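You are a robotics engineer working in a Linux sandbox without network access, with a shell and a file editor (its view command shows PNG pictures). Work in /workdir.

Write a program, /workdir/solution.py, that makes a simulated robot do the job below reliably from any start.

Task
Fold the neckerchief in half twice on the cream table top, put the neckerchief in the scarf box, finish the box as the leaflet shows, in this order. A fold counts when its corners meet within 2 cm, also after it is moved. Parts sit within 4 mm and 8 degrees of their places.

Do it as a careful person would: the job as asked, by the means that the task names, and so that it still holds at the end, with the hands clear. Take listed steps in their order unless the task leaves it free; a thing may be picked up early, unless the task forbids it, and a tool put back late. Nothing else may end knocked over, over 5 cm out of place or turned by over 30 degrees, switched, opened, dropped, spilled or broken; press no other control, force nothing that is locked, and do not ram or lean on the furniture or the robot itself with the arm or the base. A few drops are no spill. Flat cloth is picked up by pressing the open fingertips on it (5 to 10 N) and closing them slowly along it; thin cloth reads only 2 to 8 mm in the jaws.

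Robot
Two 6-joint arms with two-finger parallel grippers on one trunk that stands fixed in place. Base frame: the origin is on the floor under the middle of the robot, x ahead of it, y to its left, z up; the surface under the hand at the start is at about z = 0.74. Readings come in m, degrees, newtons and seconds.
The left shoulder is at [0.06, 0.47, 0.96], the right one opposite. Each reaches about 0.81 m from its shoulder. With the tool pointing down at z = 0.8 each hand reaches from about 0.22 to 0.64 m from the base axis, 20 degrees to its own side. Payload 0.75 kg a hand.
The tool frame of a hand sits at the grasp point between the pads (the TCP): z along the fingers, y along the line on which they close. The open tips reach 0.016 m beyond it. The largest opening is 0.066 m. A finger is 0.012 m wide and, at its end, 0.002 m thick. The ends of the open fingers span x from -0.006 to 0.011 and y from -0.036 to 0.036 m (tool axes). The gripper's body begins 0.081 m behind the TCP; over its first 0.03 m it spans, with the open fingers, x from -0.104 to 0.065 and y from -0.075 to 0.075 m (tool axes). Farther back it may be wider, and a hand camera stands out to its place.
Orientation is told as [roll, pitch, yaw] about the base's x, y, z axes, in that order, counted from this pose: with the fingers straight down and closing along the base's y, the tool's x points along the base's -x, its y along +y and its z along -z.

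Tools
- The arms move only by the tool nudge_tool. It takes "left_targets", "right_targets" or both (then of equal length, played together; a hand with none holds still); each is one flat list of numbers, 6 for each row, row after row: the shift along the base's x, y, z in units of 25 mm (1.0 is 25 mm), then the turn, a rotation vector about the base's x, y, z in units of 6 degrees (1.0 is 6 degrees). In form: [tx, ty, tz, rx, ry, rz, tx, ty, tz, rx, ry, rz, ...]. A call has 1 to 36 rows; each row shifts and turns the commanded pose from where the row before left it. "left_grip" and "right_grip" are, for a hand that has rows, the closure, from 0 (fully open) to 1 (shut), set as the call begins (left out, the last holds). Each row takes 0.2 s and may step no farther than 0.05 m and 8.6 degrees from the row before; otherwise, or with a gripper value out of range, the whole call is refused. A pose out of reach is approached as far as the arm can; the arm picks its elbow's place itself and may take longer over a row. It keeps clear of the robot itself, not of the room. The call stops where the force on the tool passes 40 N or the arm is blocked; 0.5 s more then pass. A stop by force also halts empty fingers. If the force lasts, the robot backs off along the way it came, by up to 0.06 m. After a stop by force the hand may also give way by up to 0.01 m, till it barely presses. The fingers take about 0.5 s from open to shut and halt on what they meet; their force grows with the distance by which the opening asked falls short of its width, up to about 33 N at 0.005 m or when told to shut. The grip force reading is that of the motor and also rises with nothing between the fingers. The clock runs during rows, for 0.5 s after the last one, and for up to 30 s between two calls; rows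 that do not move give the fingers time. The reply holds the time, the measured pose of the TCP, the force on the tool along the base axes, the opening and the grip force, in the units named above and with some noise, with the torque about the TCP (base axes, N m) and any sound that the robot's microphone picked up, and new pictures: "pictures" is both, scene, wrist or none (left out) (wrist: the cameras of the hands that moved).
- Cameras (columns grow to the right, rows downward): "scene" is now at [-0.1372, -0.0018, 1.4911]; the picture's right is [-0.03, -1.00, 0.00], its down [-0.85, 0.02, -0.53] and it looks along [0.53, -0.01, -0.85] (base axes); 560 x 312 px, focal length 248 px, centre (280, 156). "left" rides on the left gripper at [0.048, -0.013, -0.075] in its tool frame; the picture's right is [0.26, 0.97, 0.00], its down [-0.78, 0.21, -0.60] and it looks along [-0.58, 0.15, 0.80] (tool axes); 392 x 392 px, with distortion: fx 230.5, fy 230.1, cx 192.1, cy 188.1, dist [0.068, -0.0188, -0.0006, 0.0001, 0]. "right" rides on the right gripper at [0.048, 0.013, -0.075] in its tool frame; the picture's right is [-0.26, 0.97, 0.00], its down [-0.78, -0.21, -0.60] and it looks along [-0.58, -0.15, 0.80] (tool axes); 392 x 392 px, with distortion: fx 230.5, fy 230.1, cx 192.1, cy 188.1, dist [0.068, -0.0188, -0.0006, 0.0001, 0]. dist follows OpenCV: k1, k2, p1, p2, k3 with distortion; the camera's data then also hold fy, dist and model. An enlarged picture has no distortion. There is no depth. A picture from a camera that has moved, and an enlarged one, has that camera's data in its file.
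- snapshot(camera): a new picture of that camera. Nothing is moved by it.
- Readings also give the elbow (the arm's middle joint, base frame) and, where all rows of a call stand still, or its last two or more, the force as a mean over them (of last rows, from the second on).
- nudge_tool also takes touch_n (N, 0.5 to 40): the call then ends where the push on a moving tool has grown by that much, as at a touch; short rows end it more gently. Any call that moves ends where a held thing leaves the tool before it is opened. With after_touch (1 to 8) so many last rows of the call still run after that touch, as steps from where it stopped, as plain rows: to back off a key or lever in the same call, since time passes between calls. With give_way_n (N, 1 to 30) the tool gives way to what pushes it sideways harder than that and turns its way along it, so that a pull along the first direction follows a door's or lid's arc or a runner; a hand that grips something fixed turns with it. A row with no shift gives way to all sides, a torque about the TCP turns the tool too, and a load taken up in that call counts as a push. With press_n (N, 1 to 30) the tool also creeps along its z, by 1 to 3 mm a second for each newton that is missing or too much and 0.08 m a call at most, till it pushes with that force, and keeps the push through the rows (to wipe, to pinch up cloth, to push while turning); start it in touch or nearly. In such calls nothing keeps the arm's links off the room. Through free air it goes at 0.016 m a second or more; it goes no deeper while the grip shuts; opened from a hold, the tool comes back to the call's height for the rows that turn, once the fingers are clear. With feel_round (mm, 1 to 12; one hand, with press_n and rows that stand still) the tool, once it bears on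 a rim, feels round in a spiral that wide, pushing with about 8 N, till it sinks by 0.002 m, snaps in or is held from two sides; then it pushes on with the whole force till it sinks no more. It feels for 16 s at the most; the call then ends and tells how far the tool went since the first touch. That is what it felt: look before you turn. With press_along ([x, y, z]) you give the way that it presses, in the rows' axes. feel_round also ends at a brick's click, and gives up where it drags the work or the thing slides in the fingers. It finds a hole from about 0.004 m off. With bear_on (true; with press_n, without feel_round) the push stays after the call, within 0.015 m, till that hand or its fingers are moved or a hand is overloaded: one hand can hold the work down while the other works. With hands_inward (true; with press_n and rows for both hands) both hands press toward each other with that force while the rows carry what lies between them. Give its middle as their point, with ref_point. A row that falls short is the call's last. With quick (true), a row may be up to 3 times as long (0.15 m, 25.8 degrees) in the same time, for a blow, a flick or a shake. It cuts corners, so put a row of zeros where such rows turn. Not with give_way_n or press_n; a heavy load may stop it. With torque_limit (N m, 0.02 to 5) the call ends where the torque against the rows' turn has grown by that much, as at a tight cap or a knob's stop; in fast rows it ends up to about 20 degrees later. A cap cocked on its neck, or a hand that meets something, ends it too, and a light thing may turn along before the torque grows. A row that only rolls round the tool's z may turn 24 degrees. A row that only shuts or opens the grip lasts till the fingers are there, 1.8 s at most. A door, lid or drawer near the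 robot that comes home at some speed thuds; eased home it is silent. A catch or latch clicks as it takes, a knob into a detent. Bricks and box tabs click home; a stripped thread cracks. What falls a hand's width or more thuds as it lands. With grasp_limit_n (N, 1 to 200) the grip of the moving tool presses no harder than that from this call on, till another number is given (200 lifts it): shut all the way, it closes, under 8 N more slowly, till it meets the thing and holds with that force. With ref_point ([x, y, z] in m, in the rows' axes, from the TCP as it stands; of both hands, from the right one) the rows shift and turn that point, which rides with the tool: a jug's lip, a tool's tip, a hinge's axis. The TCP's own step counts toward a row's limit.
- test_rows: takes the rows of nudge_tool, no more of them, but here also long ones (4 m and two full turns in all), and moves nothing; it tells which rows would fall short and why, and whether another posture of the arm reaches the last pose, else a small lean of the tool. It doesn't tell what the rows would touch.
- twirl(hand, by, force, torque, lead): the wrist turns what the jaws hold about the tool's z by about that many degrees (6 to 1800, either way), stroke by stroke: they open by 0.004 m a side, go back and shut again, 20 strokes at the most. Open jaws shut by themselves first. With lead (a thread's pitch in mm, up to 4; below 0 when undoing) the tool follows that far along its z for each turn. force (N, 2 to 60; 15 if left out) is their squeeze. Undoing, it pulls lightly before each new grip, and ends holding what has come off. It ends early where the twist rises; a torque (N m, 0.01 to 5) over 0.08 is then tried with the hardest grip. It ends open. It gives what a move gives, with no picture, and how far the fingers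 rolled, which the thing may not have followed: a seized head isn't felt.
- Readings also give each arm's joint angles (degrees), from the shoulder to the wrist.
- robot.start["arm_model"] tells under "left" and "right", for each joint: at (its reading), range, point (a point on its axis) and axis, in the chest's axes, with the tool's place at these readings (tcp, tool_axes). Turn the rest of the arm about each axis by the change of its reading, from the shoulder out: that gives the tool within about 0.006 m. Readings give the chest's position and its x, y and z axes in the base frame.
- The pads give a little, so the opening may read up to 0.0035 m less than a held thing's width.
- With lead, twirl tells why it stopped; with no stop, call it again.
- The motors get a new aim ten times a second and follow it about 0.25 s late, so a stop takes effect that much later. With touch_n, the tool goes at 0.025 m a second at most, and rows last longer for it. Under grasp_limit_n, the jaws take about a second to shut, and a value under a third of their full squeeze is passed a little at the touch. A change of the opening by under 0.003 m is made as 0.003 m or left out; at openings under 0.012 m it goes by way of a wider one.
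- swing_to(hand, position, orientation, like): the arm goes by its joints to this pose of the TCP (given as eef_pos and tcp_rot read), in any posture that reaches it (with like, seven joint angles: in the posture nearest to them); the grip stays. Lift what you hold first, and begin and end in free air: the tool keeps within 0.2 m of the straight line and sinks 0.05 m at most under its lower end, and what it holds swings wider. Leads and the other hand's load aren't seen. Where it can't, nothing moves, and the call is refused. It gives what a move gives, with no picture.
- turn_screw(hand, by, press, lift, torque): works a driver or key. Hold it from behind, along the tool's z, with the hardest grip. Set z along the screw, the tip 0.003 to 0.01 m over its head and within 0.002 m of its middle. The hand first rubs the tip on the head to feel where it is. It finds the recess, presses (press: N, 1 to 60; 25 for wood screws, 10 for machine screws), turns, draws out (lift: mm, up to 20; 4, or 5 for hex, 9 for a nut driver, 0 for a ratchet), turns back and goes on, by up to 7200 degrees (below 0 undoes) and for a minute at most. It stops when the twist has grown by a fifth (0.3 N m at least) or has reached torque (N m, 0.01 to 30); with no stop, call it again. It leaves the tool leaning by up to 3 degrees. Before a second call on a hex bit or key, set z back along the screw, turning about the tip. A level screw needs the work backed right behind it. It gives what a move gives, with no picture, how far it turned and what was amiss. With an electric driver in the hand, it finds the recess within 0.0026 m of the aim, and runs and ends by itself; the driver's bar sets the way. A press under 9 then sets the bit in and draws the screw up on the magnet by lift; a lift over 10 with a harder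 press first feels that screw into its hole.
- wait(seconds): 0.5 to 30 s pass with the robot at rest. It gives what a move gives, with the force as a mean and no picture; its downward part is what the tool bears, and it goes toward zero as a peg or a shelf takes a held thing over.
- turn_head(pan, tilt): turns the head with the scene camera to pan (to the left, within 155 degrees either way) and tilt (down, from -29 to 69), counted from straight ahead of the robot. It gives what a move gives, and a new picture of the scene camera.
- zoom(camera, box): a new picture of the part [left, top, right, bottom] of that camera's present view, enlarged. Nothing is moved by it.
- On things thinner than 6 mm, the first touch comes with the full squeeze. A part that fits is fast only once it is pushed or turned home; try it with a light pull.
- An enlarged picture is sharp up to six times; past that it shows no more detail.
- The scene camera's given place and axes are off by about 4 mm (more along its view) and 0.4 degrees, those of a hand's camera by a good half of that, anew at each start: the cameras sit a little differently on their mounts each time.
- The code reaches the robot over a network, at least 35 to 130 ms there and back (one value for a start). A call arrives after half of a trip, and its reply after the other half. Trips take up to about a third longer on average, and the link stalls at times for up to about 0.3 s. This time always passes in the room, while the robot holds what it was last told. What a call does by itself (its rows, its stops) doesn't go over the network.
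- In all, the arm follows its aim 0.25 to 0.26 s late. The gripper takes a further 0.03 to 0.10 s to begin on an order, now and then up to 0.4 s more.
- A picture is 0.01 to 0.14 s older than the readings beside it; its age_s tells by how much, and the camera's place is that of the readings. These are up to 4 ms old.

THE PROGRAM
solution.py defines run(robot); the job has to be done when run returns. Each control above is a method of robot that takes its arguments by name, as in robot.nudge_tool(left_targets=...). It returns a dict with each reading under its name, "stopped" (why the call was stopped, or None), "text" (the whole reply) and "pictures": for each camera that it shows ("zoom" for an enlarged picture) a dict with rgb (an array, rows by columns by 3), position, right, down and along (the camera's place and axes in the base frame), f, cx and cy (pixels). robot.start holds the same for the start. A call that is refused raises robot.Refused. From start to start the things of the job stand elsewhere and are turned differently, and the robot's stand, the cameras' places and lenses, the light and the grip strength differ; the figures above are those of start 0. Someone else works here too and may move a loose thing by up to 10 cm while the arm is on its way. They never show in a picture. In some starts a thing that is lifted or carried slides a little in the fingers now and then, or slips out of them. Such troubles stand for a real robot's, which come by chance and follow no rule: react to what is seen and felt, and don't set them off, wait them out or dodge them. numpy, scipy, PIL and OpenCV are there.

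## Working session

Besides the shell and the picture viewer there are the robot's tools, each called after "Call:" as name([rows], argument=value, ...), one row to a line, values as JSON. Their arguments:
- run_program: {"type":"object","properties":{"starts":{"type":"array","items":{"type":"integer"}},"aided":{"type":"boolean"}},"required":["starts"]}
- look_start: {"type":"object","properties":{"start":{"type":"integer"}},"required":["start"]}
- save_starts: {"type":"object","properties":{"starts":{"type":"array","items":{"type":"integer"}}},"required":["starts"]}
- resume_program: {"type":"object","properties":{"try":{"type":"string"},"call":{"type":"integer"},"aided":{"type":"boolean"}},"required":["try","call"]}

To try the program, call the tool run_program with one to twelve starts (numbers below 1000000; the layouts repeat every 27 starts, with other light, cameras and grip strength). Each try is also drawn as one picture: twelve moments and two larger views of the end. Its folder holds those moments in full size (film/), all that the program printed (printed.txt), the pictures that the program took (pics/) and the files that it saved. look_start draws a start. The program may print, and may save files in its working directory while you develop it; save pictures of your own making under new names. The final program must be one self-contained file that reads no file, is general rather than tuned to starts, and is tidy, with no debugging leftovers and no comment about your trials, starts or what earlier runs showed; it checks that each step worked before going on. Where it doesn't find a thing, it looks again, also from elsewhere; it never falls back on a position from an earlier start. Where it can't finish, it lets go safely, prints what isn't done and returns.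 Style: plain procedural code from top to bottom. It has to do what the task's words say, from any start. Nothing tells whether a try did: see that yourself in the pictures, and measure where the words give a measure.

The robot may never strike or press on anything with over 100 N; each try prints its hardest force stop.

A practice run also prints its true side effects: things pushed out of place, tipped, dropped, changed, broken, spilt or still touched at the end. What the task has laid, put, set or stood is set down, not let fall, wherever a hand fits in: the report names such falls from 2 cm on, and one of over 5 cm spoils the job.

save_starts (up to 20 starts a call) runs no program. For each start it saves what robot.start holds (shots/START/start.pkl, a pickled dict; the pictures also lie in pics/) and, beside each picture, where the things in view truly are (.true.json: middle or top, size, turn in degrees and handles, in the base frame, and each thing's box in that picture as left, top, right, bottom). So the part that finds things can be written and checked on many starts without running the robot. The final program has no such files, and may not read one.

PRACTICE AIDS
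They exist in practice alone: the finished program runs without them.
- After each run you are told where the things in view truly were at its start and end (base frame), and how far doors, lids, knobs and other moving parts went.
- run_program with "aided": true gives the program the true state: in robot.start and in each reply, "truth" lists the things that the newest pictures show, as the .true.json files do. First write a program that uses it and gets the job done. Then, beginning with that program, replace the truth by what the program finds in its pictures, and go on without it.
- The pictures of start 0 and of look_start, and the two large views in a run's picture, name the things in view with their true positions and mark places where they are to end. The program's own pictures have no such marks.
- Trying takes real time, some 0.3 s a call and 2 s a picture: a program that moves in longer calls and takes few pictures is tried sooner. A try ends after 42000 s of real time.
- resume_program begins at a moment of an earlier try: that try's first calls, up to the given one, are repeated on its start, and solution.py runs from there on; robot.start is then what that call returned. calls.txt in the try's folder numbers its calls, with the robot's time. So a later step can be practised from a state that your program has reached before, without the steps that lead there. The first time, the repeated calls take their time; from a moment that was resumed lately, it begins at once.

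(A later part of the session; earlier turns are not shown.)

```bash
cd /workdir; cat dev/p6_print.py; cat dev/p8_dev.py; cat dev/off.py
```

```text
# ---------------------------------------------------------------- reading the neckerchief's print

CLOTH = 0.39                                # length of a side
LYING = 0.002                               # height of the cloth's upper face on the table
CELL = 0.002


def ink_of_print(u, v):
    """The print at the distances u and v from two edges: 1 is white, 0 red and -1 blue."""
    inside = np.minimum(np.minimum(u, CLOTH - u), np.minimum(v, CLOTH - v))
    i, j = np.round((u - CLOTH / 2) / 0.03), np.round((v - CLOTH / 2) / 0.03)
    off = abs(u - CLOTH / 2 - 0.03 * i) + abs(v - CLOTH / 2 - 0.03 * j)
    dots = np.where((i + j) % 2, off < 0.008, 0.6 * (off < 0.0035)) * (inside > 0.06)
    return dots + (abs(inside - 0.0172) < 0.0033) - 1.0 * (abs(inside - 0.0455) < 0.0055)


def soft_print(blur):
    """The blurred print, one cell a millimetre."""
    if ("print", blur) not in W:
        u, v = (np.mgrid[:round(CLOTH * 1000), :round(CLOTH * 1000)] + 0.5) / 1000
        W["print", blur] = cv2.GaussianBlur(ink_of_print(u, v).astype(np.float32), (0, 0), blur * 1000)
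    return W["print", blur]


def cloth_plan(view, low, high, height=LYING, cell=CELL):
    """The inks that a picture shows between two corners of the table, redrawn from above."""
    fine, seen = plan_of(view, low, np.asarray(high) + 1e-6, height, cell / 2)
    red, blue, light = colour(view, fine, 0.5)
    if view["camera"] != "scene":           # the black fingers hide what is behind them
        seen &= cv2.dilate(((light < -1.1) & (red < 0.3) & (blue < 0.3)).astype(np.uint8), np.ones((5, 5))) == 0
    ink = np.clip((0.8 - red) / 0.6, 0, 1) * np.clip((0.28 - blue) / 0.08, -1, 1)
    rows, columns = np.array(ink.shape) // 2 * 2
    ink, red, seen = (cv2.resize(part[:rows, :columns].astype(np.float32), (columns // 2, rows // 2), interpolation=cv2.INTER_AREA)
                      for part in (ink * seen, cloth_red(view, fine) & seen, seen))
    return {"ink": ink, "red": red > 0.5, "seen": seen > 0.9, "low": np.asarray(low) + cell / 4, "cell": cell}


def plan_sample(plan, image, points):
    """The values of an image that is laid out like the plan, at these points of the table."""
    return map_coordinates(image.astype(np.float32, copy=False), np.moveaxis((points - plan["low"]) / plan["cell"], -1, 0), order=1)


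def plan_at(plan, points, blur):
    """The blurred ink at these points of the table, and how well they are seen."""
    if blur not in plan:
        plan[blur] = [cv2.GaussianBlur(plan[part].astype(np.float32), (0, 0), blur / plan["cell"]) for part in ("ink", "seen")]
    return [plan_sample(plan, part, points) for part in plan[blur]]


def print_misses(plan, sheet, uv, blur):
    """How the plan differs from the print at the cloth points uv, laid out by sheet = (corner, way of u, way of v)."""
    ink, seen = plan_at(plan, on_sheet(sheet, uv), blur)
    due = map_coordinates(soft_print(blur + 0.0003), uv.T * 1000 - 0.5, order=1, mode="nearest")
    return (ink - seen * due) / max(np.linalg.norm(seen * due), 1e-3) + (seen.mean() < 0.4) / np.sqrt(len(uv))


def on_sheet(sheet, uv):
    return sheet[0] + np.asarray(uv, float) @ sheet[1:]


def patch(u_range, v_range):
    return np.mgrid[u_range[0]:u_range[1]:0.0025, v_range[0]:v_range[1]:0.0025].reshape(2, -1).T


def fit_print(plan, sheet, uv, blurs=(0.003, 0.0015)):
    """Shifts, turns and shears the sheet till its print matches the plan at uv; gives it with what is left over."""
    middle = uv.mean(0)

    def laid(x):
        ways = np.array([heading(x[2]) * x[4], heading(x[3]) * x[5]])
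        return np.vstack([x[:2] - middle @ ways, ways])
    x = guess = np.r_[on_sheet(sheet, middle), bearing(sheet[1]), bearing(sheet[2]), 1.0, 1.0]
    for blur in blurs:
        x = least_squares(lambda x: np.r_[print_misses(plan, laid(x), uv, blur), (x - guess) * [12, 12, 0.008, 0.008, 2, 2]], x,
                          x_scale=[1e-3, 1e-3, 1.0, 1.0, 0.02, 0.02], max_nfev=12).x
    return laid(x), float((print_misses(plan, laid(x), uv, blurs[-1]) ** 2).sum())


CORNER_PATCH = patch((0.006, 0.085), (0.006, 0.085))


def find_corners(plan, limit=0.5):
    """The cloth's corners that lie flat and in sight, clearest first: (sheet, how badly the print matches)."""
    ink = cv2.GaussianBlur(plan["ink"], (0, 0), 0.002 / plan["cell"])
    reach = int(0.1 / plan["cell"])
    grid = np.stack(np.mgrid[-reach:reach + 1, -reach:reach + 1], -1) * plan["cell"]
    halves = {1: [], -1: []}
    for angle in range(0, 360, 6):
        for side, misses in halves.items():
            u, v = grid @ heading(angle), grid @ heading(angle + 90 * side)
            used = ((v > 0.005) & (v < np.minimum(u, 0.062)) & (u < 0.085)).astype(np.float32)
            due = used * map_coordinates(soft_print(0.0023), [u * 1000, v * 1000], order=1, mode="nearest")
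            misses.append(1 + (cv2.filter2D(ink * ink, -1, used) - 2 * cv2.filter2D(ink, -1, due)) / (due ** 2).sum())
    first, second = np.array(halves[1]), np.array(halves[-1])
    both = np.array([first + np.roll(second, -k, 0) + 0.02 * abs(k - 15) for k in range(12, 19)])
    best = both.min((0, 1)) / 2
    fits = []
    while best.min() < limit + 0.25 and len(fits) < 8:
        i, j = np.unravel_index(best.argmin(), best.shape)
        k, angle = np.unravel_index(both[:, :, i, j].argmin(), both.shape[:2])
        sheet = np.array([plan["low"] + plan["cell"] * np.array([i, j]), heading(6 * angle), heading(6 * (angle + 12 + k))])
        fits.append(fit_print(plan, sheet, CORNER_PATCH))
        cv2.circle(best, (int(j), int(i)), int(0.035 / plan["cell"]), 9.0, -1)
    corners = []
    for sheet, miss in sorted(fits, key=lambda fit: fit[1]):
        if miss < limit and abs(sheet[1] @ sheet[2]) < 0.42 and all(dist(sheet[0], other[0]) > 0.025 for other, _ in corners):
            corners.append((sheet, miss))
    return corners


NODES = np.linspace(0.03, CLOTH - 0.03, 7)  # the print is followed from node to node


def node_patch(node):
    return patch(*np.clip(NODES[list(node), None] + [-0.045, 0.045], [0.006, 0.08], [CLOTH - 0.08, CLOTH - 0.006]))


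def follow_print(plan, corner):
    """How the cloth lies as far as its print can be followed from a corner: a sheet for each node (i, j)."""
    sheets, waiting, tried = {}, [(0.0, (0, 0), corner)], []
    while waiting:
        waiting.sort(key=lambda entry: -entry[0])
        _, node, guess = waiting.pop()
        if node in sheets or tried.count(node) > 1:
            continue
        tried.append(node)
        sheet, miss = fit_print(plan, guess, node_patch(node), (0.004, 0.002))
        uv = NODES[list(node)]
        if miss < 0.3 and dist(on_sheet(sheet, uv), on_sheet(guess, uv)) < 0.01 and abs(sheet[1] @ sheet[2]) < 0.45:
            sheets[node] = sheet
            waiting += [(miss, (node[0] + i, node[1] + j), sheet) for i, j in ((1, 0), (0, 1), (-1, 0), (0, -1))
                        if 0 <= node[0] + i < len(NODES) and 0 <= node[1] + j < len(NODES)]
    return sheets


def flipped(sheet):
    return sheet[[0, 2, 1]]


def flat_part(plan, corners):
    """The largest part of the cloth that can be followed from one of its corners."""
    best = {}
    for corner in corners:
        if all(dist(on_sheet(sheet, NODES[list(node)]), corner[0]) > 0.06 for node, sheet in best.items()):
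            best = max(best, follow_print(plan, corner), key=len)
    return best


def by_edges(sheets):
    """The same sheets four times, told from each edge in turn; the next edge begins where this one ends."""
    edges = [sheets]
    for _ in range(3):
        edges.append({(j, len(NODES) - 1 - i): np.array([on_sheet(sheet, (CLOTH, 0)), sheet[2], -sheet[1]])
                      for (i, j), sheet in edges[-1].items()})
    return edges


def cloth_middle():
    """The y on which the cloth is spread: between box and lid, and as nearly ahead of the robot as can be."""
    low, high = free_lane(0.23)
    return float(np.clip(0.0, low, high) if low < high else (low + high) / 2)


def see_cloth():
    """The plan of the table's middle, from the head camera."""
    low, high = np.array([0.2, cloth_middle() - 0.3]), np.array([0.68, cloth_middle() + 0.3])
    view = look_at([above((x, y), 0.0) for x in (low[0] + 0.02, high[0]) for y in (low[1], high[1])], 0.0)
    plan = cloth_plan(view, low, high)
    plan["view"] = view  # DEV
    return plan


def cloth_outline(plan):
    """The outline of the largest piece of cloth in the plan, as cells and as a filled mask."""
    filled = np.zeros(plan["red"].shape, np.uint8)
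    closed = cv2.morphologyEx(plan["red"].astype(np.uint8), cv2.MORPH_CLOSE, cv2.getStructuringElement(cv2.MORPH_ELLIPSE, (11, 11)))
    outlines = cv2.findContours(closed, cv2.RETR_EXTERNAL, cv2.CHAIN_APPROX_NONE)[0]
    if not outlines or max(map(cv2.contourArea, outlines)) * plan["cell"] ** 2 < 0.002:
        raise Trouble("the neckerchief is not in sight")
    outline = max(outlines, key=cv2.contourArea)
    return outline[:, 0, ::-1], cv2.drawContours(filled, [outline], -1, 1, -1)


BORDER_PATCHES = [patch((CLOTH / 2 - 0.026, CLOTH / 2 + 0.026), (0.006, depth)) for depth in (0.036, 0.058)]


def find_borders(plan):
    """The stretches of the outline that are the cloth's own edge: (sheet with u = CLOTH / 2 there, how badly the print matches)."""
    outline = plan["low"] + cloth_outline(plan)[0] * plan["cell"]
    borders = []
    for k in range(0, len(outline), 6):
        along = unit(outline[(k + 9) % len(outline)] - outline[k - 9])
        inward = heading(bearing(along) + 90)
        sheet, miss = fit_print(plan, np.array([outline[k] - CLOTH / 2 * along, along, inward]), BORDER_PATCHES[0])
        if miss < 0.55 and abs((on_sheet(sheet, (CLOTH / 2, 0)) - outline[k]) @ inward) < 0.007:
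            borders.append((sheet, miss + 0.4 * min((print_misses(plan, sheet, BORDER_PATCHES[1], 0.002) ** 2).sum(), 0.8)))
    return borders


# ======== development only
import pickle, base64, zlib, time
np.set_printoptions(precision=3, suppress=True, linewidth=200)
LOG = open("log.txt", "w")
CALLS = [0]; CPU = [0]
def note(*a):
    print("%.0f #%d" % (W["reply"]["time_s"], CALLS[0]), *a, file=LOG, flush=True)
class Tap:
    def __init__(self, robot): self._r = robot; self.start = robot.start; self.Refused = robot.Refused
    def __getattr__(self, name):
        def call(**kw):
            cpu = time.process_time() - CPU[0]; r = getattr(self._r, name)(**kw); CALLS[0] += 1; CPU[0] = time.process_time()
            if kw.get('quick'): note('quick rows', len(kw.get('left_targets', kw.get('right_targets'))) // 6, 'took %.2f cpu %.2f' % (r['time_s'] - W['reply']['time_s'], cpu))
            if r.get("truth"):
                for t in r["truth"]: TRUTH[t["name"] + ("" if "centre" in t else " top")] = t
            if r.get("stopped") and "as much as was asked" not in r["stopped"] or "short" in r["text"]:
                note("!!", name, r.get("stopped"), [l for l in r["text"].split("\n") if "short" in l])
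            for l in r["text"].split("\n"):
                if "sound" in l or "hear" in l: note("~~", l)
            return r
        return call
TRUTH = {}
def mark(name):
    if "MOCK" in globals(): return
    pickle.dump(({k: v for k, v in W.items() if k != "robot" and isinstance(k, str)}, CALLS[0]), open("mark_%03d_%s.pkl" % (CALLS[0], name), "wb"))
    note("MARK", name, CALLS[0])
def dump(name, obj):
    pickle.dump((obj, {k: v for k, v in W.items() if k != "robot" and isinstance(k, str)}, dict(TRUTH)), open("%03d_%s.pkl" % (CALLS[0], name), "wb"))
def begin(robot):
    if STATE:
        st = robot.start
        key = min(STATE, key=lambda k: abs(k[-1] - st.get("time_s", k[-1])) + (np.abs(np.array(k[:-1]) - st["left_joint angles"]).sum() if "left_joint angles" in st else 0))
        state, n = pickle.loads(zlib.decompress(base64.b64decode(STATE[key])))
        W.update(state); W["robot"] = Tap(robot); CALLS[0] = n; W["reply"]["pictures"] = {}
        if "left_eef_pos" in robot.start: W["reply"] = robot.start
        note("resumed", n, list(st)[:6]); look()
        return False
    W.update(robot=Tap(robot), reply=robot.start, table=0.74, scene={"mount": np.eye(4)})
    load_arms(robot.start)
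    return True
def oc(tag=''):
    look()
    if 'neckerchief' not in TRUTH: return None
    t=TRUTH['neckerchief']; note(tag,np.array(t['own_corners']).ravel(),t['lies_open']); return np.array(t['own_corners'])
def st(tag,h):
    r=W['reply']; note(tag,tips(h),r[h+'_ft_force'],r[h+'_grip_width'],r[h+'_gripper_force'])
PEEK=[0]
def peek(tag,hands):
    if PEEK[0]:
        for h in hands: dump("peek_%s_%s"%(tag,h),hand_view(h))
def meet(tag):
    c=oc(tag)
    if c is not None:
        d=sorted((round(1000*dist(c[i],c[j])),i,j) for i in range(4) for j in range(i)); note(tag,'MEET',d[:2],'max',d[-1][0])
    return c
OFFSET={'left':0,'right':0}
def hanging(tag):
    c=oc()
    if c is None: return
    for h in HANDS:
        t=tips(h); k=np.argsort(abs(c[:,1]-t[1]))[:2]; note(tag,h,k,[(c[i]-t)*1000 for i in sorted(k)])
OPT={}
import os
def pick(options):
    k=len(os.listdir('/workdir/runs')); note('PICK',k,options[k%len(options)]); return options[k%len(options)]
C0=[None]
def drawn(tag):
    c=oc()
    if c is not None and C0[0] is not None: note('DRAWN',tag,((c-C0[0])[:,1]*1000).round())
SHOTS=[]
def where():
    import traceback, sys
    return '<'.join(f.name for f in traceback.extract_tb(sys.exc_info()[2])[::-1])
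def true_state(plan):
    c=meet('STATE'); dump('state',plan['view'])
    if c is None: return 'open'
    d=sorted(dist(c[i],c[j]) for i in range(4) for j in range(i))
    if d[-1]<.02: return 'twice'
    o=TRUTH['neckerchief']['lies_open']
    if d[1]<.02 and .34<d[2] and d[-1]<.42 and .42<o<.58: return 'once'
    return 'open'
"""offline helper: from off import *"""
import glob,pickle,json,sys
for _p in sorted(glob.glob('/workdir/dev/p[1-7]*.py')): exec(compile(open(_p).read(),_p,'exec'))
np.set_printoptions(precision=3,suppress=True,linewidth=200)
def note(*a): print(*a)
def mark(*a): pass
def dump(*a): pass
def meet(*a): pass
def loadpic(base):
    p=json.load(open(base+'.json')); p['rgb']=cv2.imread(base+'.png')[...,::-1].copy()
    for k in('position','right','down','along'): p[k]=np.array(p[k])
    return p
def start(s):
    d=pickle.load(open(f'/workdir/shots/{s}/start.pkl','rb'))
    W.update(reply=d,table=.74,scene={'mount':np.eye(4)}); load_arms(d)
    v=view_of(d['pictures']['scene'],'scene'); learn_tint(v); W['overview']=v
    T={t['name']:t for t in json.load(open(f'/workdir/shots/{s}/pics/000_scene.true.json'))['things'] if 'centre' in t}
    return v,T
def load(f):
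    obj,st,T=pickle.load(open(f,'rb')); W.update(st); return obj,T
def montage(path,ims,cols,sc=1):
    ims=[cv2.resize(np.ascontiguousarray(i),None,fx=sc,fy=sc,interpolation=cv2.INTER_AREA if sc<1 else cv2.INTER_CUBIC) if sc!=1 else i for i in ims]
    ims=[np.dstack([i]*3) if i.ndim==2 else i for i in ims]
    H=max(i.shape[0] for i in ims); Wd=max(i.shape[1] for i in ims)
    ims=[cv2.copyMakeBorder(np.ascontiguousarray(i),0,H-i.shape[0]+2,0,Wd-i.shape[1]+2,0) for i in ims]
    while len(ims)%cols: ims.append(ims[0]*0)
    cv2.imwrite(path,np.vstack([np.hstack(ims[i:i+cols]) for i in range(0,len(ims),cols)])[...,::-1])
def draw_corners(v,plan,corners,T=None,sc=1.0):
    lo=plan['low']; hi=lo+np.array(plan['ink'].shape)*plan['cell']; c=.0015/sc
    im=plan_of(v,lo,hi,.002,c)[0][::-1,::-1].copy()
    def px(p): q=(np.asarray(p)[:2]-lo)/c; return (int(im.shape[1]-1-q[1]),int(im.shape[0]-1-q[0]))
    for sh,m in corners:
        for k in (1,2): cv2.line(im,px(sh[0]),px(sh[0]+.07*sh[k]),(0,255,0) if m<.5 else (0,160,255),1)
        cv2.putText(im,'%.2f'%m,px(sh[0]),0,.45,(0,0,0),1)
    if T and 'neckerchief' in T:
        for p in T['neckerchief']['own_corners']: cv2.circle(im,px(p),3,(0,255,255),1)
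    return im
def draw_nodes(v,plan,sheets,T=None,sc=1.0):
    im=draw_corners(v,plan,[],T,sc); lo=plan['low']; c=.0015/sc
    def px(p): q=(np.asarray(p)[:2]-lo)/c; return (int(im.shape[1]-1-q[1]),int(im.shape[0]-1-q[0]))
    for n,sh in sheets.items():
        p=on_sheet(sh,NODES[list(n)])
        for k in (1,2): cv2.line(im,px(p-.012*sh[k]),px(p+.012*sh[k]),(0,255,0),1)
    return im
def margins(grips,path,show=True):
    worst={}
    for h in HANDS:
        poses=[bar_poses(grips,*p)[h] for p in path]; q=solve_arm(h,poses[0],None,-30); out=[]
        for A,B in zip(poses,poses[1:]):
            Q=[]
            for t in np.linspace(0,1,7)[1:]:
                q=None if q is None else solve_arm(h,between(A,B,t),q,-60)
                if q is not None: Q.append(np.degrees(q))
            if q is None: out.append((-99,'X')); continue
            Q=np.array(Q); c=clearance(gripper_points(B,0),np.array([PLATE]))
            m=[Q[:,2].min()-20,Q[:,4].min()-8,126-Q[:,4].max(),175-abs(Q[:,5]).max(),175-abs(Q[:,3]).max(),c*1000,70-Q[:,1].max()]
            out.append((round(min(m)),'espRfPh'[int(np.argmin(m))]))
        if show: print(h,' '.join('%d%s'%o for o in out))
        worst[h]=min(out)
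    return worst
def run_dir(r): return '/workdir/runs/%s_start%s'%tuple(r.split('_'))
def zoom_at(d,call):
    """the zoom picture taken at (or last before) this call; W must be loaded"""
    z=[int(l.split()[0]) for l in open(d+'/calls.txt') if l.split()[-1]=='zoom']; P=sorted(glob.glob(d+'/pics/*_zoom.png'),key=lambda f:int(f.split('/')[-1].split('_')[0]))
    k=max(i for i,c in enumerate(z) if c<=call)
    return view_of(loadpic(P[k][:-4]),'scene')
```

```bash
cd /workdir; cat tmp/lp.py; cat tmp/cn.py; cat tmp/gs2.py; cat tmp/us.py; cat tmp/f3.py
```

```text
import sys,re; sys.path.insert(0,'/workdir/dev')
from off import *
# lp.py RUN.. : left wrist view before the F2 pinch, fingers marked
ims=[]
for r in sys.argv[1:]:
  for d in sorted(glob.glob('/workdir/runs/%s_start*'%r),key=lambda d:int(d.split('start')[1])):
    L=open(d+'/log.txt').read().split('\n')
    for i,l in enumerate(L):
        p=l.split()
        if len(p)>2 and p[2]=='length':
            c=int(p[1][1:]); w=float(re.findall(r'[\d.]+',[x for x in L[:i] if 'pinched' in x][-1])[-1])
            pr=[x for x in L[:i] if ' pressed ' in x][-1]; off=np.array([float(x) for x in re.findall(r'-?[\d.]+',pr.split('array')[1])])/1000
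            F=sorted((int(f.split('/')[-1].split('_')[0]),f) for f in glob.glob(d+'/[0-9]*_close_left.pkl')); n,f=[x for x in F if x[0]<=c][-1]
            (v,pv,xy),T=load(f); cell=.0005; h=np.array([.05,.07])
            cl=[x for x in L[i-12:i] if 'close look left' in x]
            if cl: xy=xy+np.array([float(x) for x in cl[-1].split('[')[1].split(']')[0].split()])/1000
            im=plan_of(v,xy-h,xy+h,.003,cell)[0][::-1,::-1].copy()
            def px(p): q=(p-xy+h)/cell; return (int(im.shape[1]-1-q[1]),int(im.shape[0]-1-q[0]))
            for s in(-1,1): cv2.line(im,px(xy+off[:2]+[.006,s*.0225]),px(xy+off[:2]+[-.011,s*.0225]),(0,255,255),2)
            cv2.putText(im,'%s %d w%.0f'%(d.split('/')[-1].replace('start',''),n,w*1e4),(2,im.shape[0]-4),0,.45,(0,0,255),1); ims.append(im)
montage('/workdir/tmp/a.png',ims,5)
import sys; sys.path.insert(0,'/workdir/dev')
from off import *
# cn.py RUN : T corners in each flat state before F1 and once state after it
def crop(v,p,C,txt,h=.04,cell=.0006):
    m=np.asarray(p[:2]); im=plan_of(v,m-h,m+h,.003,cell)[0][::-1,::-1].copy(); im=np.clip(im.astype(float)*200/np.percentile(im[...,0],90),0,255).astype(np.uint8)
    for c in C:
        g=on_level(v,project(v,c),.003)
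        q=(g[:2]-m+h)/cell; cv2.circle(im,(int(im.shape[1]-1-q[1]),int(im.shape[0]-1-q[0])),1,(0,255,255),-1)
    cv2.putText(im,txt,(2,10),0,.35,(0,0,0),1); return im
ims=[]
for d in sorted(glob.glob('/workdir/runs/%s_start*'%sys.argv[1]),key=lambda d:int(d.split('start')[1])):
    s=d.split('start')[1]
    if sys.argv[2:] and s not in sys.argv[2:]: continue
    S=sorted((int(f.split('/')[-1].split('_')[0]),f) for f in glob.glob(d+'/[0-9]*_state.pkl'))
    for l in open(d+'/log.txt'):
        if 'STEP first_fold' in l:
            n=int(l.split()[1][1:]); k=max(i for i,x in enumerate(S) if x[0]<=n)
            if k+1>=len(S): continue
            v0,T0=load(S[k][1]); v1,T1=load(S[k+1][1]); C0,C1=(np.array(T['neckerchief']['own_corners']) for T in(T0,T1))
            far=np.argsort(-C0[:,0])[:2]; far=far[np.argsort(-C0[far,1])]; near=[k for k in np.argsort(-C0[:,1]) if k not in far]
            for a,b,sg in zip(far,near,(1,-1)):
                ims.append(crop(v0,C0[a]-[.015,.015*sg,0],C0,'%s:%d z%d'%(s,n,C0[a,2]*1000-740)))
                ims.append(crop(v1,C1[b]-[.025,.02*sg,0],C1,'%d z%d'%(dist(C1[a],C1[b])*1000,C1[a,2]*1000-740)))
montage('/workdir/tmp/a.png',ims,8)
import sys; sys.path.insert(0,'/workdir/dev')
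from off import *
ims=[]
for a in sys.argv[1:]:
    r,c=a.split(':'); d=run_dir(r)
    W.update(pickle.load(open(glob.glob(d+'/mark_*_gifts.pkl')[0],'rb'))[0])
    v=zoom_at(d,int(c)); m=gift_mask(v,'guest soap'); im=v['rgb'].copy(); im[cv2.morphologyEx(m,cv2.MORPH_GRADIENT,np.ones((2,2)))>0]=(0,255,0)
    p=project(v,above(pocket_place('guest soap'),.025)).astype(int); ims.append(im[p[1]-60:p[1]+45,p[0]-80:p[0]+80])
    red,blue,light=v['colour']; B=flat_frame(W['box'])
    for n,q in(('wall',[.152,0,.035]),('soap top',[.123,-.037,.032]),('front',[.11,-.037,.026]),('side',[.123,-.031,.026])):
        px=project(v,apply(B,[q])); print(r,n,[round(float(sample(cv2.blur(x,(3,3)),px)[0]),2) for x in(red,blue,light)],end='; ')
    print(np.histogram(light[m>0],np.arange(-1.6,.5,.2))[0])
montage('/workdir/tmp/a.png',ims,4,2)
import sys,glob,re
for d in sorted(glob.glob('/workdir/runs/%s_start*'%sys.argv[1]),key=lambda d:int(d.split('start')[1])):
    if len(sys.argv)>2 and d.split('start')[1] not in sys.argv[2:]: continue
    out=[]
    for l in open(d+'/log.txt'):
        p=l.split()
        if len(p)<3: continue
        k=p[2]
        if k=='STEP': out.append('\n   %s %s %s'%(p[0],p[1],p[3].replace('spread_','').upper()))
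        elif k=='NODES': out.append('n%s/%s'%(p[3],p[4]))
        elif k=='HOLD': out.append(p[3][0]+('C' if p[4]=='corner' else 'b'))
        elif k=='lifted': out.append('w'+'/'.join('%d'%round(float(x)*1e4) for x in re.findall(r'[\d.]+',' '.join(p[3:]))))
        elif k=='TRAILED' and p[3]!='MEET': out.append('~')
        elif k=='MARK' and p[3]=='PC': out.append('PC')
        elif k=='taut': out.append('t%d'%float(re.findall(r'[\d.]+',l)[-1]))
        elif k=='SENSE': out.append('<%s K%+d D%+d x%s>'%(p[3][0],float(p[4]),float(p[5]),p[6]))
        elif k=='scooped': out.append('sc%.0f'%(float(p[3])*1e4))
        elif k=='IN': out.append('IN'+str([round(float(x)) for x in l.split('[')[1].split(']')[0].split()]).replace(' ','')+'%.0f'%float(p[-1]))
        elif k=='edge': out.append('len%.2f'%float(p[4]))
        elif k in('TROUBLE','EXC') and 'not folded' not in l: out.append('!'+' '.join(p[3:])[:90])
        elif k=='!!': out.append('!!'+('slip' if 'left the tool' in l else 'force' if 'force' in l else 'short' if 'short' in l else ' '.join(p[3:])[:40]))
        elif k=='close' and p[3]=='look' and float(p[-1])>=.85: out.append('cl%s'%p[-1])
        elif k in('laidA','laidB','BOXED','END') and p[3]=='MEET':
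            n=re.findall(r'\((\d+),',l); out.append('%s[%s]'%(k,'/'.join(n) if k=='laidA' else p[-1]))
        elif k=='STATE' and p[3]=='MEET':
            n=re.findall(r'\((\d+),',l)
            if int(n[1])<50: out.append('S[%s/%s]'%('/'.join(n),p[-1]))
        elif k in('ONCE','TWICE','LOW'): out.append(k+str([round(float(x)) for x in re.findall(r'-?[\d.]+(?:e[+-]\d+)?|inf',l.split('[')[1].split(']')[0].replace('inf','999'))]).replace(' ',''))
        elif k=='LAID' and p[3]!='MEET': out.append('L')
        elif k=='CORNER' and float(re.findall(r'-?[\d.]+',l.split('[')[1])[0])>.5: out.append('c%s/%s'%(p[-2][1:],p[-1]))
        elif k=='HEMS': out.append('H'+'/'.join(x if x=='none' else '%.0f'%float(x) for x in p[3:]))
        elif k=='step': out.append('s%.0f'%float(p[3])+str([round(float(x)) for x in l.split('[')[1].split(']')[0].split()]).replace(' ',''))
        elif k=='DONE' and p[3]!='calibrate': out.append('DONE:'+p[3])
    print(d.split('/')[-1],' '.join(out))
import sys,glob,re,numpy as np
np.set_printoptions(precision=0,suppress=True,linewidth=220)
def cs(l): return np.array([float(x) for x in l.split('[')[1].split(']')[0].split()]).reshape(4,3)*1000-[0,0,740]
def f(c): 
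    r=c-np.r_[c[[1,2],:2].mean(0),0]; return ' '.join('(%3d %3d %2d)'%tuple(p) for p in r)
for d in sorted(glob.glob('/workdir/runs/%s_start*'%sys.argv[1]),key=lambda d:int(d.split('start')[1])):
    L=open(d+'/log.txt').read().split('\n'); last=None; o=None; buf=[]
    for i,l in enumerate(L):
        p=l.split()
        if len(p)<4: continue
        if p[2]=='STATE' and p[3]!='MEET':
            last=cs(l)
            if o is not None and any('laidB' in b for b in buf): print('\n'.join(buf))
            o=None
        if p[2]=='STEP' and p[3]=='second_fold':
            far=np.argsort(-flat[:,0])[:2]; far=far[np.argsort(-flat[far,1])]; near=[k for k in np.argsort(-flat[:,1]) if k not in far]
            o=[far[0],near[0],near[1],far[1]]; buf=['%s %s'%(d.split('start')[1],p[1]),'  once  '+f(last[o])]
        if p[2]=='STEP' and p[3]=='first_fold': flat=last
        if o is not None and p[2] in('drawn','hangB','laidB') and p[3]!='MEET': buf.append('  %s '%p[2]+f(cs(l)[o]))
        if o is not None and p[2] in('step','pinched','length'): buf[0]+=' | '+re.sub(r'(\.\d{4})\d+',r'\1',' '.join(p[2:]))
```

```bash
cd /workdir; cat dev/p1_core.py
```

```text
"""Folds the neckerchief twice, packs it and five small gifts into the scarf box, and puts the lid on.

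All lengths are in metres in the base frame and all angles in degrees, joint angles (radians) apart.
"""
import cv2
import numpy as np
from scipy.ndimage import map_coordinates
from scipy.optimize import least_squares
from scipy.spatial import ConvexHull
from scipy.spatial.transform import Rotation

HANDS = ("left", "right")
SIDE = {"left": 1, "right": -1}
OTHER = {"left": "right", "right": "left"}
JOINTS = [0, 1, 3, 4, 5, 6]                 # the third of the seven readings is no joint
UP = np.array([0.0, 0.0, 1.0])
FINGERS_DOWN = np.diag([-1.0, 1.0, -1.0])
TIP = 0.016                                 # fingertips beyond the TCP
JAWS = 0.066                                # widest opening

W = {}                                      # the robot, its last reply and all that has been measured


class Trouble(Exception):
    """A step that cannot be finished."""


# ---------------------------------------------------------------- geometry

def unit(v):
    v = np.asarray(v, float)
    return v / max(np.linalg.norm(v), 1e-12)


def dist(a, b):
    return float(np.linalg.norm(np.asarray(a, float) - np.asarray(b, float)))


def wrap(angle, period=360.0):
    return (angle + period / 2) % period - period / 2


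def heading(angle):
    return np.array([np.cos(np.radians(angle)), np.sin(np.radians(angle))])


def bearing(v):
    return float(np.degrees(np.arctan2(v[1], v[0])))


def turn(rotvec):
    return cv2.Rodrigues(np.asarray(rotvec, float))[0]


def turn_of(matrix):
    return Rotation.from_matrix(matrix).as_rotvec()


def frame(position, rotation=None):
    T = np.eye(4)
    T[:3, 3] = position
    if rotation is not None:
        T[:3, :3] = rotation
    return T


def apply(T, points):
    return np.asarray(points, float) @ T[:3, :3].T + T[:3, 3]


def shifted(T, by):
    return frame(T[:3, 3] + by, T[:3, :3])


def above(xy, height):
    """The point that lies `height` over the table at xy."""
    return np.array([xy[0], xy[1], W["table"] + height])


def flat_frame(place, height=0.0):
    """The frame of a thing that lies level at place = (x, y, yaw)."""
    return frame(above(place, height), turn(UP * np.radians(place[2])))


def tool_pose(point, yaw, lean=0.0, toward=None, depth=TIP):
    """The TCP pose that has the point `depth` along the fingers at `point`.

    The jaws close across the direction `yaw`; the fingers lean by `lean` toward the direction `toward`.
    """
    axis = np.append(heading((yaw if toward is None else toward) - 90), 0)
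    R = turn(axis * np.radians(lean)) @ turn(UP * np.radians(yaw)) @ FINGERS_DOWN
    return frame(np.asarray(point, float) - depth * R[:, 2], R)


def between(A, B, t):
    R = turn(t * turn_of(B[:3, :3] @ A[:3, :3].T)) @ A[:3, :3]
    return frame(A[:3, 3] * (1 - t) + B[:3, 3] * t, R)


def gap(A, B):
    """The distance and the angle between two poses."""
    return dist(A[:3, 3], B[:3, 3]), float(np.degrees(np.linalg.norm(turn_of(B[:3, :3] @ A[:3, :3].T))))


# ---------------------------------------------------------------- the arms

def load_arms(start):
    chest = np.array(start["chest position"])
    for hand in HANDS:
        model = start["arm_model"][hand]
        W[hand] = {
            "at": np.radians(model["at"])[JOINTS],
            "range": np.radians(model["range"])[JOINTS],
            "axes": np.array([unit(model["axis"][j]) for j in JOINTS]),
            "points": np.array(model["point"])[JOINTS] + chest,
            "tool": frame(model["tcp"] + chest, Rotation.from_matrix(np.array(model["tool_axes"]).T).as_matrix()),
            "offsets": np.zeros(6),         # true joint angles minus their readings
            "base": np.eye(4),              # true place of the whole arm, from its given one
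            "mount": np.eye(4),             # true place of the hand's camera, from its given one
        }


def chain(hand, q):
    """The tool pose at the joint angles q, with each joint's axis and a point on it."""
    arm, T, axes, points = W[hand], np.eye(4), [], []
    for axis, point, angle in zip(arm["axes"], arm["points"], q - arm["at"]):
        axes.append(T[:3, :3] @ axis)
        points.append(apply(T, point))
        R = turn(axis * angle)
        T = T @ frame(point - R @ point, R)
    return T @ arm["tool"], np.array(axes), np.array(points)


def shoulder(hand):
    return W[hand]["points"][1]


def outward(hand, point):
    """The direction from the hand's shoulder to a point."""
    return bearing(np.asarray(point)[:2] - shoulder(hand)[:2])


def solve_arm(hand, goal, seed=None, margin=3.0):
    """True joint angles, elbow up, that give the pose; None if the arm cannot take it."""
    goal = np.linalg.inv(W[hand]["base"]) @ goal
    if seed is None:
        waist = np.radians(outward(hand, goal[:3, 3] - 0.2 * goal[:3, 2])) * W[hand]["axes"][0][2]
        q = np.array([waist, 0.3, 1.4, 0.0, 1.2, 0.0])
        T, axes, _ = chain(hand, q)
        x = turn(np.cross(goal[:3, 2], T[:3, 2])) @ goal[:3, 0]
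        q[5] = np.arctan2(np.cross(T[:3, 0], x) @ axes[5], T[:3, 0] @ x)
    else:
        q = np.array(seed)
    for _ in range(40):
        T, axes, points = chain(hand, q)
        error = np.r_[goal[:3, 3] - T[:3, 3], 0.2 * turn_of(goal[:3, :3] @ T[:3, :3].T)]
        if np.linalg.norm(error) < 2e-5:
            break
        J = np.vstack([np.cross(axes, T[:3, 3] - points).T, 0.2 * axes.T])
        step = np.linalg.solve(J.T @ J + 1e-5 * np.eye(6), J.T @ error)
        q += step * min(1.0, 0.3 / np.abs(step).max())
    else:
        return None
    if seed is None:
        q[5] = wrap(q[5], 2 * np.pi)
    low, high = W[hand]["range"].T
    room = np.radians(margin)
    if (q < low + room).any() or (q > high - room).any():
        return None
    if q[2] < np.radians(20) + room or q[2] > np.radians(155):
        return None                         # stretched or folded up
    if margin >= 0 and (q[4] < np.radians(12) or abs(q[3]) > np.radians(100)):
        return None                         # close to a wrist flip
    return q


def reaches(hand, *poses, margin=3.0):
    """Whether the arm can pass through these poses, one after the other."""
    q = None
    for T in poses:
        q = solve_arm(hand, T, q, margin)
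        if q is None:
            return False
    return True


def read_joints(hand, reply=None):
    return np.radians((reply or W["reply"])[hand + "_joint angles"])[JOINTS]


def read_pose(hand, reply=None):
    reply = reply or W["reply"]
    R = Rotation.from_euler("xyz", reply[hand + "_tcp_rot"], degrees=True).as_matrix()
    return frame(reply[hand + "_eef_pos"], R @ FINGERS_DOWN)


def correction(hand, q, errors):
    """What takes a pose as read at the joint readings q to the true one."""
    return errors["base"] @ chain(hand, q + errors["offsets"])[0] @ np.linalg.inv(chain(hand, q)[0])


def pose(hand):
    """The true pose of the TCP."""
    return correction(hand, read_joints(hand), W[hand]) @ read_pose(hand)


def tips(hand):
    return apply(pose(hand), [0, 0, TIP])


def yaw_of(hand):
    """The yaw that the hand has once its lean is taken out, within half a turn of the way from its shoulder."""
    R = pose(hand)[:3, :3]
    R = turn(unit(np.cross(R[:, 2], -UP)) * np.arccos(np.clip(-R[2, 2], -1, 1))) @ R
    out = outward(hand, tips(hand))
    return out + wrap(bearing(-R[:, 0]) - out)


def opening(hand):
    return W["reply"][hand + "_grip_width"]


# ---------------------------------------------------------------- moving

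def nudge(rows, grips=None, **options):
    """One call of nudge_tool. rows: for each hand (n, 6) steps in metres and radians; grips: openings."""
    scale = np.array([1 / 0.025] * 3 + [np.degrees(1) / 6] * 3)
    for hand, steps in rows.items():
        options[hand + "_targets"] = (np.asarray(steps, float) * scale).ravel().tolist()
    for hand, width in (grips or {}).items():
        options[hand + "_grip"] = float(np.clip(1 - width / JAWS, 0, 1))
    W["reply"] = W["robot"].nudge_tool(**options)
    return W["reply"]


def still(hands, count=1, grips=None, **options):
    return nudge({hand: np.zeros((count, 6)) for hand in hands}, grips, **options)


def play(postures, rest=0, grips=None, **options):
    """Takes the arms through true joint angles, one set a row, and then rests for some rows."""
    rows = {}
    for hand, path in postures.items():
        poses = [chain(hand, q - W[hand]["offsets"])[0] for q in path]
        poses.insert(0, chain(hand, read_joints(hand))[0])
        poses[0][:3, 3] = read_pose(hand)[:3, 3]
        rows[hand] = [np.r_[B[:3, 3] - A[:3, 3], turn_of(B[:3, :3] @ A[:3, :3].T)] for A, B in zip(poses, poses[1:])]
        rows[hand] += [np.zeros(6)] * rest
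    count = len(next(iter(rows.values())))
    calls = -(-count // 36)
    for k, part in enumerate(np.array_split(np.arange(count), calls)):
        chosen = {key: value for key, value in options.items() if key != "pictures" or k == calls - 1}
        reply = nudge({hand: [steps[i] for i in part] for hand, steps in rows.items()}, grips, **chosen)
        if reply["stopped"]:
            break
    return reply


def posture(hand):
    return read_joints(hand) + W[hand]["offsets"]


def glide(paths, step=0.03, swivel=7.0, **options):
    """Moves each hand along straight lines through its list of poses; the hands keep time."""
    now = {hand: pose(hand) for hand in paths}
    postures = {hand: [posture(hand)] for hand in paths}
    for goals in zip(*paths.values()):
        gaps = [gap(now[hand], goal) for hand, goal in zip(paths, goals)]
        count = int(np.ceil(max(max(d / step, a / swivel, 0.01) for d, a in gaps)))
        for hand, goal in zip(paths, goals):
            for i in range(1, count + 1):
                q = solve_arm(hand, between(now[hand], goal, i / count), postures[hand][-1], margin=-3.0)
                if q is None:
                    raise Trouble(f"the {hand} arm cannot follow its path")
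                postures[hand].append(q)
            now[hand] = goal
    return play({hand: path[1:] for hand, path in postures.items()}, **options)


def swing(goals, step=0.04, **options):
    """Moves the hands by their joints to these poses, never lower on the way than at the lower end."""
    ends = {}
    for hand, goal in goals.items():
        ends[hand] = solve_arm(hand, goal, margin=0.0)
        if ends[hand] is None:
            raise Trouble(f"the {hand} arm cannot reach {np.round(goal[:3, 3], 2)}")
    t = np.linspace(0, 1, 25)[:, None]
    count = 1
    for hand, end in ends.items():
        poses = [chain(hand, q)[0] for q in posture(hand) * (1 - t) + end * t]
        pace = max(max(d / step, a / 7.5) for d, a in map(gap, poses, poses[1:]))
        count = max(count, int(np.ceil(pace * 24)))
    postures = {}
    for hand, end in ends.items():
        t = np.linspace(0, 1, count + 1)[1:, None]
        floor = min(pose(hand)[2, 3], goals[hand][2, 3])
        postures[hand] = []
        for q in posture(hand) * (1 - t) + end * t:
            T = W[hand]["base"] @ chain(hand, q)[0]
            raised = solve_arm(hand, shifted(T, UP * (floor - T[2, 3])), q, -3.0) if T[2, 3] < floor else None
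            postures[hand].append(q if raised is None else raised)
    return play(postures, **options)


def cross_wrist(hand, pitch):
    """Bends the wrist through its straight position to this angle, while the fingertips keep their place."""
    q = posture(hand)
    place = apply(chain(hand, q)[0], [0, 0, TIP]) + 0.01 * UP
    q[4] = np.radians(pitch)
    for _ in range(10):
        T, axes, points = chain(hand, q)
        tip = apply(T, [0, 0, TIP])
        q[:3] += np.linalg.solve(np.cross(axes[:3], tip - points[:3]).T, place - tip)
    q -= W[hand]["offsets"]
    T = chain(hand, q)[0]
    angles = Rotation.from_matrix(T[:3, :3] @ FINGERS_DOWN).as_euler("xyz", degrees=True)
    W["reply"] = W["robot"].swing_to(hand=hand, position=T[:3, 3].tolist(), orientation=angles.tolist(),
                                     like=np.insert(np.degrees(q), 2, 0).tolist())


def uncross_wrists(hands):
    for hand in hands:
        if posture(hand)[4] < 0:
            cross_wrist(hand, 25)


def settle(goals, within=0.002, tries=3, **options):
    """Corrects what sag and friction have left between the hands and their goals."""
    for _ in range(tries):
        off = [hand for hand in goals if gap(pose(hand), goals[hand])[0] > within]
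        if not off:
            break
        glide({hand: [goals[hand]] for hand in off}, step=0.01, rest=1, **options)


def rest_pose(hand):
    return tool_pose(shoulder(hand) + [0.24, 0.2 * SIDE[hand], 0.06], 0)


def park(*hands, **options):
    """Takes the hands up and out to the sides, where they hide nothing from the head camera."""
    hands = [hand for hand in hands if gap(pose(hand), rest_pose(hand))[0] > 0.03]
    low = {hand: [shifted(pose(hand), UP * (W["table"] + 0.13 - tips(hand)[2]))]
           for hand in hands if tips(hand)[2] < W["table"] + 0.11}
    low = {hand: path for hand, path in low.items() if reaches(hand, pose(hand), *path, margin=-3.0)}
    if low:
        glide(low)
    uncross_wrists(hands)
    if hands:
        swing({hand: rest_pose(hand) for hand in hands}, **options)


# ---------------------------------------------------------------- the cameras

def given_frame(picture):
    axes = np.stack([picture["right"], picture["down"], picture["along"]], 1)
    return frame(picture["position"], Rotation.from_matrix(axes).as_matrix())


def view_of(picture, camera):
    """A picture together with the true place of its camera."""
    view = {"rgb": picture["rgb"], "camera": camera, "given": given_frame(picture), "dist": picture.get("dist"),
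            "f": np.array([picture["f"], picture.get("fy", picture["f"])]),
            "centre": np.array([picture["cx"], picture["cy"]])}
    if camera != "scene":
        view["q"] = read_joints(camera)
        view["tool"] = pose(camera)
        view["opening"] = opening(camera)
    view["T"] = camera_frame(view, W[camera])
    return view


def camera_frame(view, errors):
    T = view["given"] @ errors["mount"]
    return T if view["camera"] == "scene" else correction(view["camera"], view["q"], errors) @ T


def distort(view, xy):
    if view["dist"] is None:
        return xy
    k1, k2, p1, p2, k3 = view["dist"]
    x, y = xy[..., 0], xy[..., 1]
    r = np.minimum(x * x + y * y, 2.5)
    gain = 1 + k1 * r + k2 * r ** 2 + k3 * r ** 3
    return np.stack([x * gain + 2 * p1 * x * y + p2 * (r + 2 * x * x),
                     y * gain + p1 * (r + 2 * y * y) + 2 * p2 * x * y], -1)


def project(view, points, T=None):
    """Pixel coordinates of points; the middle of the first pixel is (0.5, 0.5)."""
    T = view["T"] if T is None else T
    local = (np.asarray(points, float) - T[:3, 3]) @ T[:3, :3]
    return distort(view, local[..., :2] / np.maximum(local[..., 2:], 1e-3)) * view["f"] + view["centre"]


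def rays(view, pixels):
    seen = (np.asarray(pixels, float) - view["centre"]) / view["f"]
    xy = seen.copy()
    for _ in range(6):
        xy += seen - distort(view, xy)
    return np.concatenate([xy, np.ones_like(xy[..., :1])], -1) @ view["T"][:3, :3].T


def on_level(view, pixels, height):
    """Where the rays through these pixels pass at `height` over the table."""
    way, eye = rays(view, pixels), view["T"][:3, 3]
    return eye + way * ((W["table"] + height - eye[2]) / np.minimum(way[..., 2:], -1e-3))


def sample(image, pixels):
    return map_coordinates(image, [pixels[..., 1] - 0.5, pixels[..., 0] - 0.5], order=1, mode="nearest")


def in_picture(view, pixels, border=1):
    rows, columns = view["rgb"].shape[:2]
    return ((pixels > border) & (pixels < np.array([columns, rows]) - border)).all(-1)


def look():
    W["overview"] = view_of(W["robot"].snapshot(camera="scene")["pictures"]["scene"], "scene")
    return W["overview"]


def look_at(points, border=0.02):
    """An enlarged picture from the head camera that shows these points and a border round them."""
    wide = W["overview"]
    points = np.atleast_2d(points)
    pixels = project(wide, np.vstack([points + d for d in np.vstack([np.eye(3), -np.eye(3)]) * border]))
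    size = np.array(wide["rgb"].shape[1::-1])
    half = size / 2 * np.clip((np.ptp(pixels, axis=0) / size).max(), 1 / 6, 0.9)
    middle = np.clip((pixels.min(0) + pixels.max(0)) / 2, half, size - half)
    box = np.round(np.r_[middle - half, middle + half]).astype(int).tolist()
    return view_of(W["robot"].zoom(camera="scene", box=box)["pictures"]["zoom"], "scene")


def hand_view(hand):
    """The picture that came with the last reply, or a new one."""
    pictures = W["reply"]["pictures"]
    return view_of((pictures if hand in pictures else W["robot"].snapshot(camera=hand)["pictures"])[hand], hand)


def plan_of(view, low, high, height, cell):
    """The picture redrawn from above at `height` over the table: rows go with x, columns with y."""
    x, y = np.meshgrid(np.arange(low[0], high[0], cell), np.arange(low[1], high[1], cell), indexing="ij")
    pixels = project(view, np.stack([x, y, np.full_like(x, W["table"] + height)], -1))
    where = (pixels - 0.5).astype(np.float32)
    return cv2.remap(view["rgb"], where[..., 0], where[..., 1], cv2.INTER_LINEAR), in_picture(view, pixels)


def learn_tint(view):
    """Notes the colour of the cream table top in this camera: colours are told relative to it."""
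    rgb, seen = plan_of(view, (0.25, -0.6), (0.7, 0.6), 0.0, 0.005)
    colours = rgb[seen].astype(float)
    light = colours[:, 1] > 0.7 * np.percentile(colours[:, 1], 90)
    W[view["camera"]]["tint"] = np.median(colours[light], 0)


def colour(view, rgb=None, blur=0.8):
    """Redness, blueness and lightness (logarithms; the table top has zero of each)."""
    rgb = cv2.GaussianBlur((view["rgb"] if rgb is None else rgb).astype(np.float32), (0, 0), blur)
    tint = W[view["camera"]]["tint"]
    r, g, b = np.moveaxis(np.log(rgb / tint + 0.04), -1, 0) - np.log(1.04)
    return r - g, b - g, np.maximum(np.maximum(r, g), b)


def navy(view, rgb=None):
    red, blue, light = colour(view, rgb)
    return (blue - red > 0.4) & (red < 0.05) & (blue > 0.25) & (light < -0.1)
```

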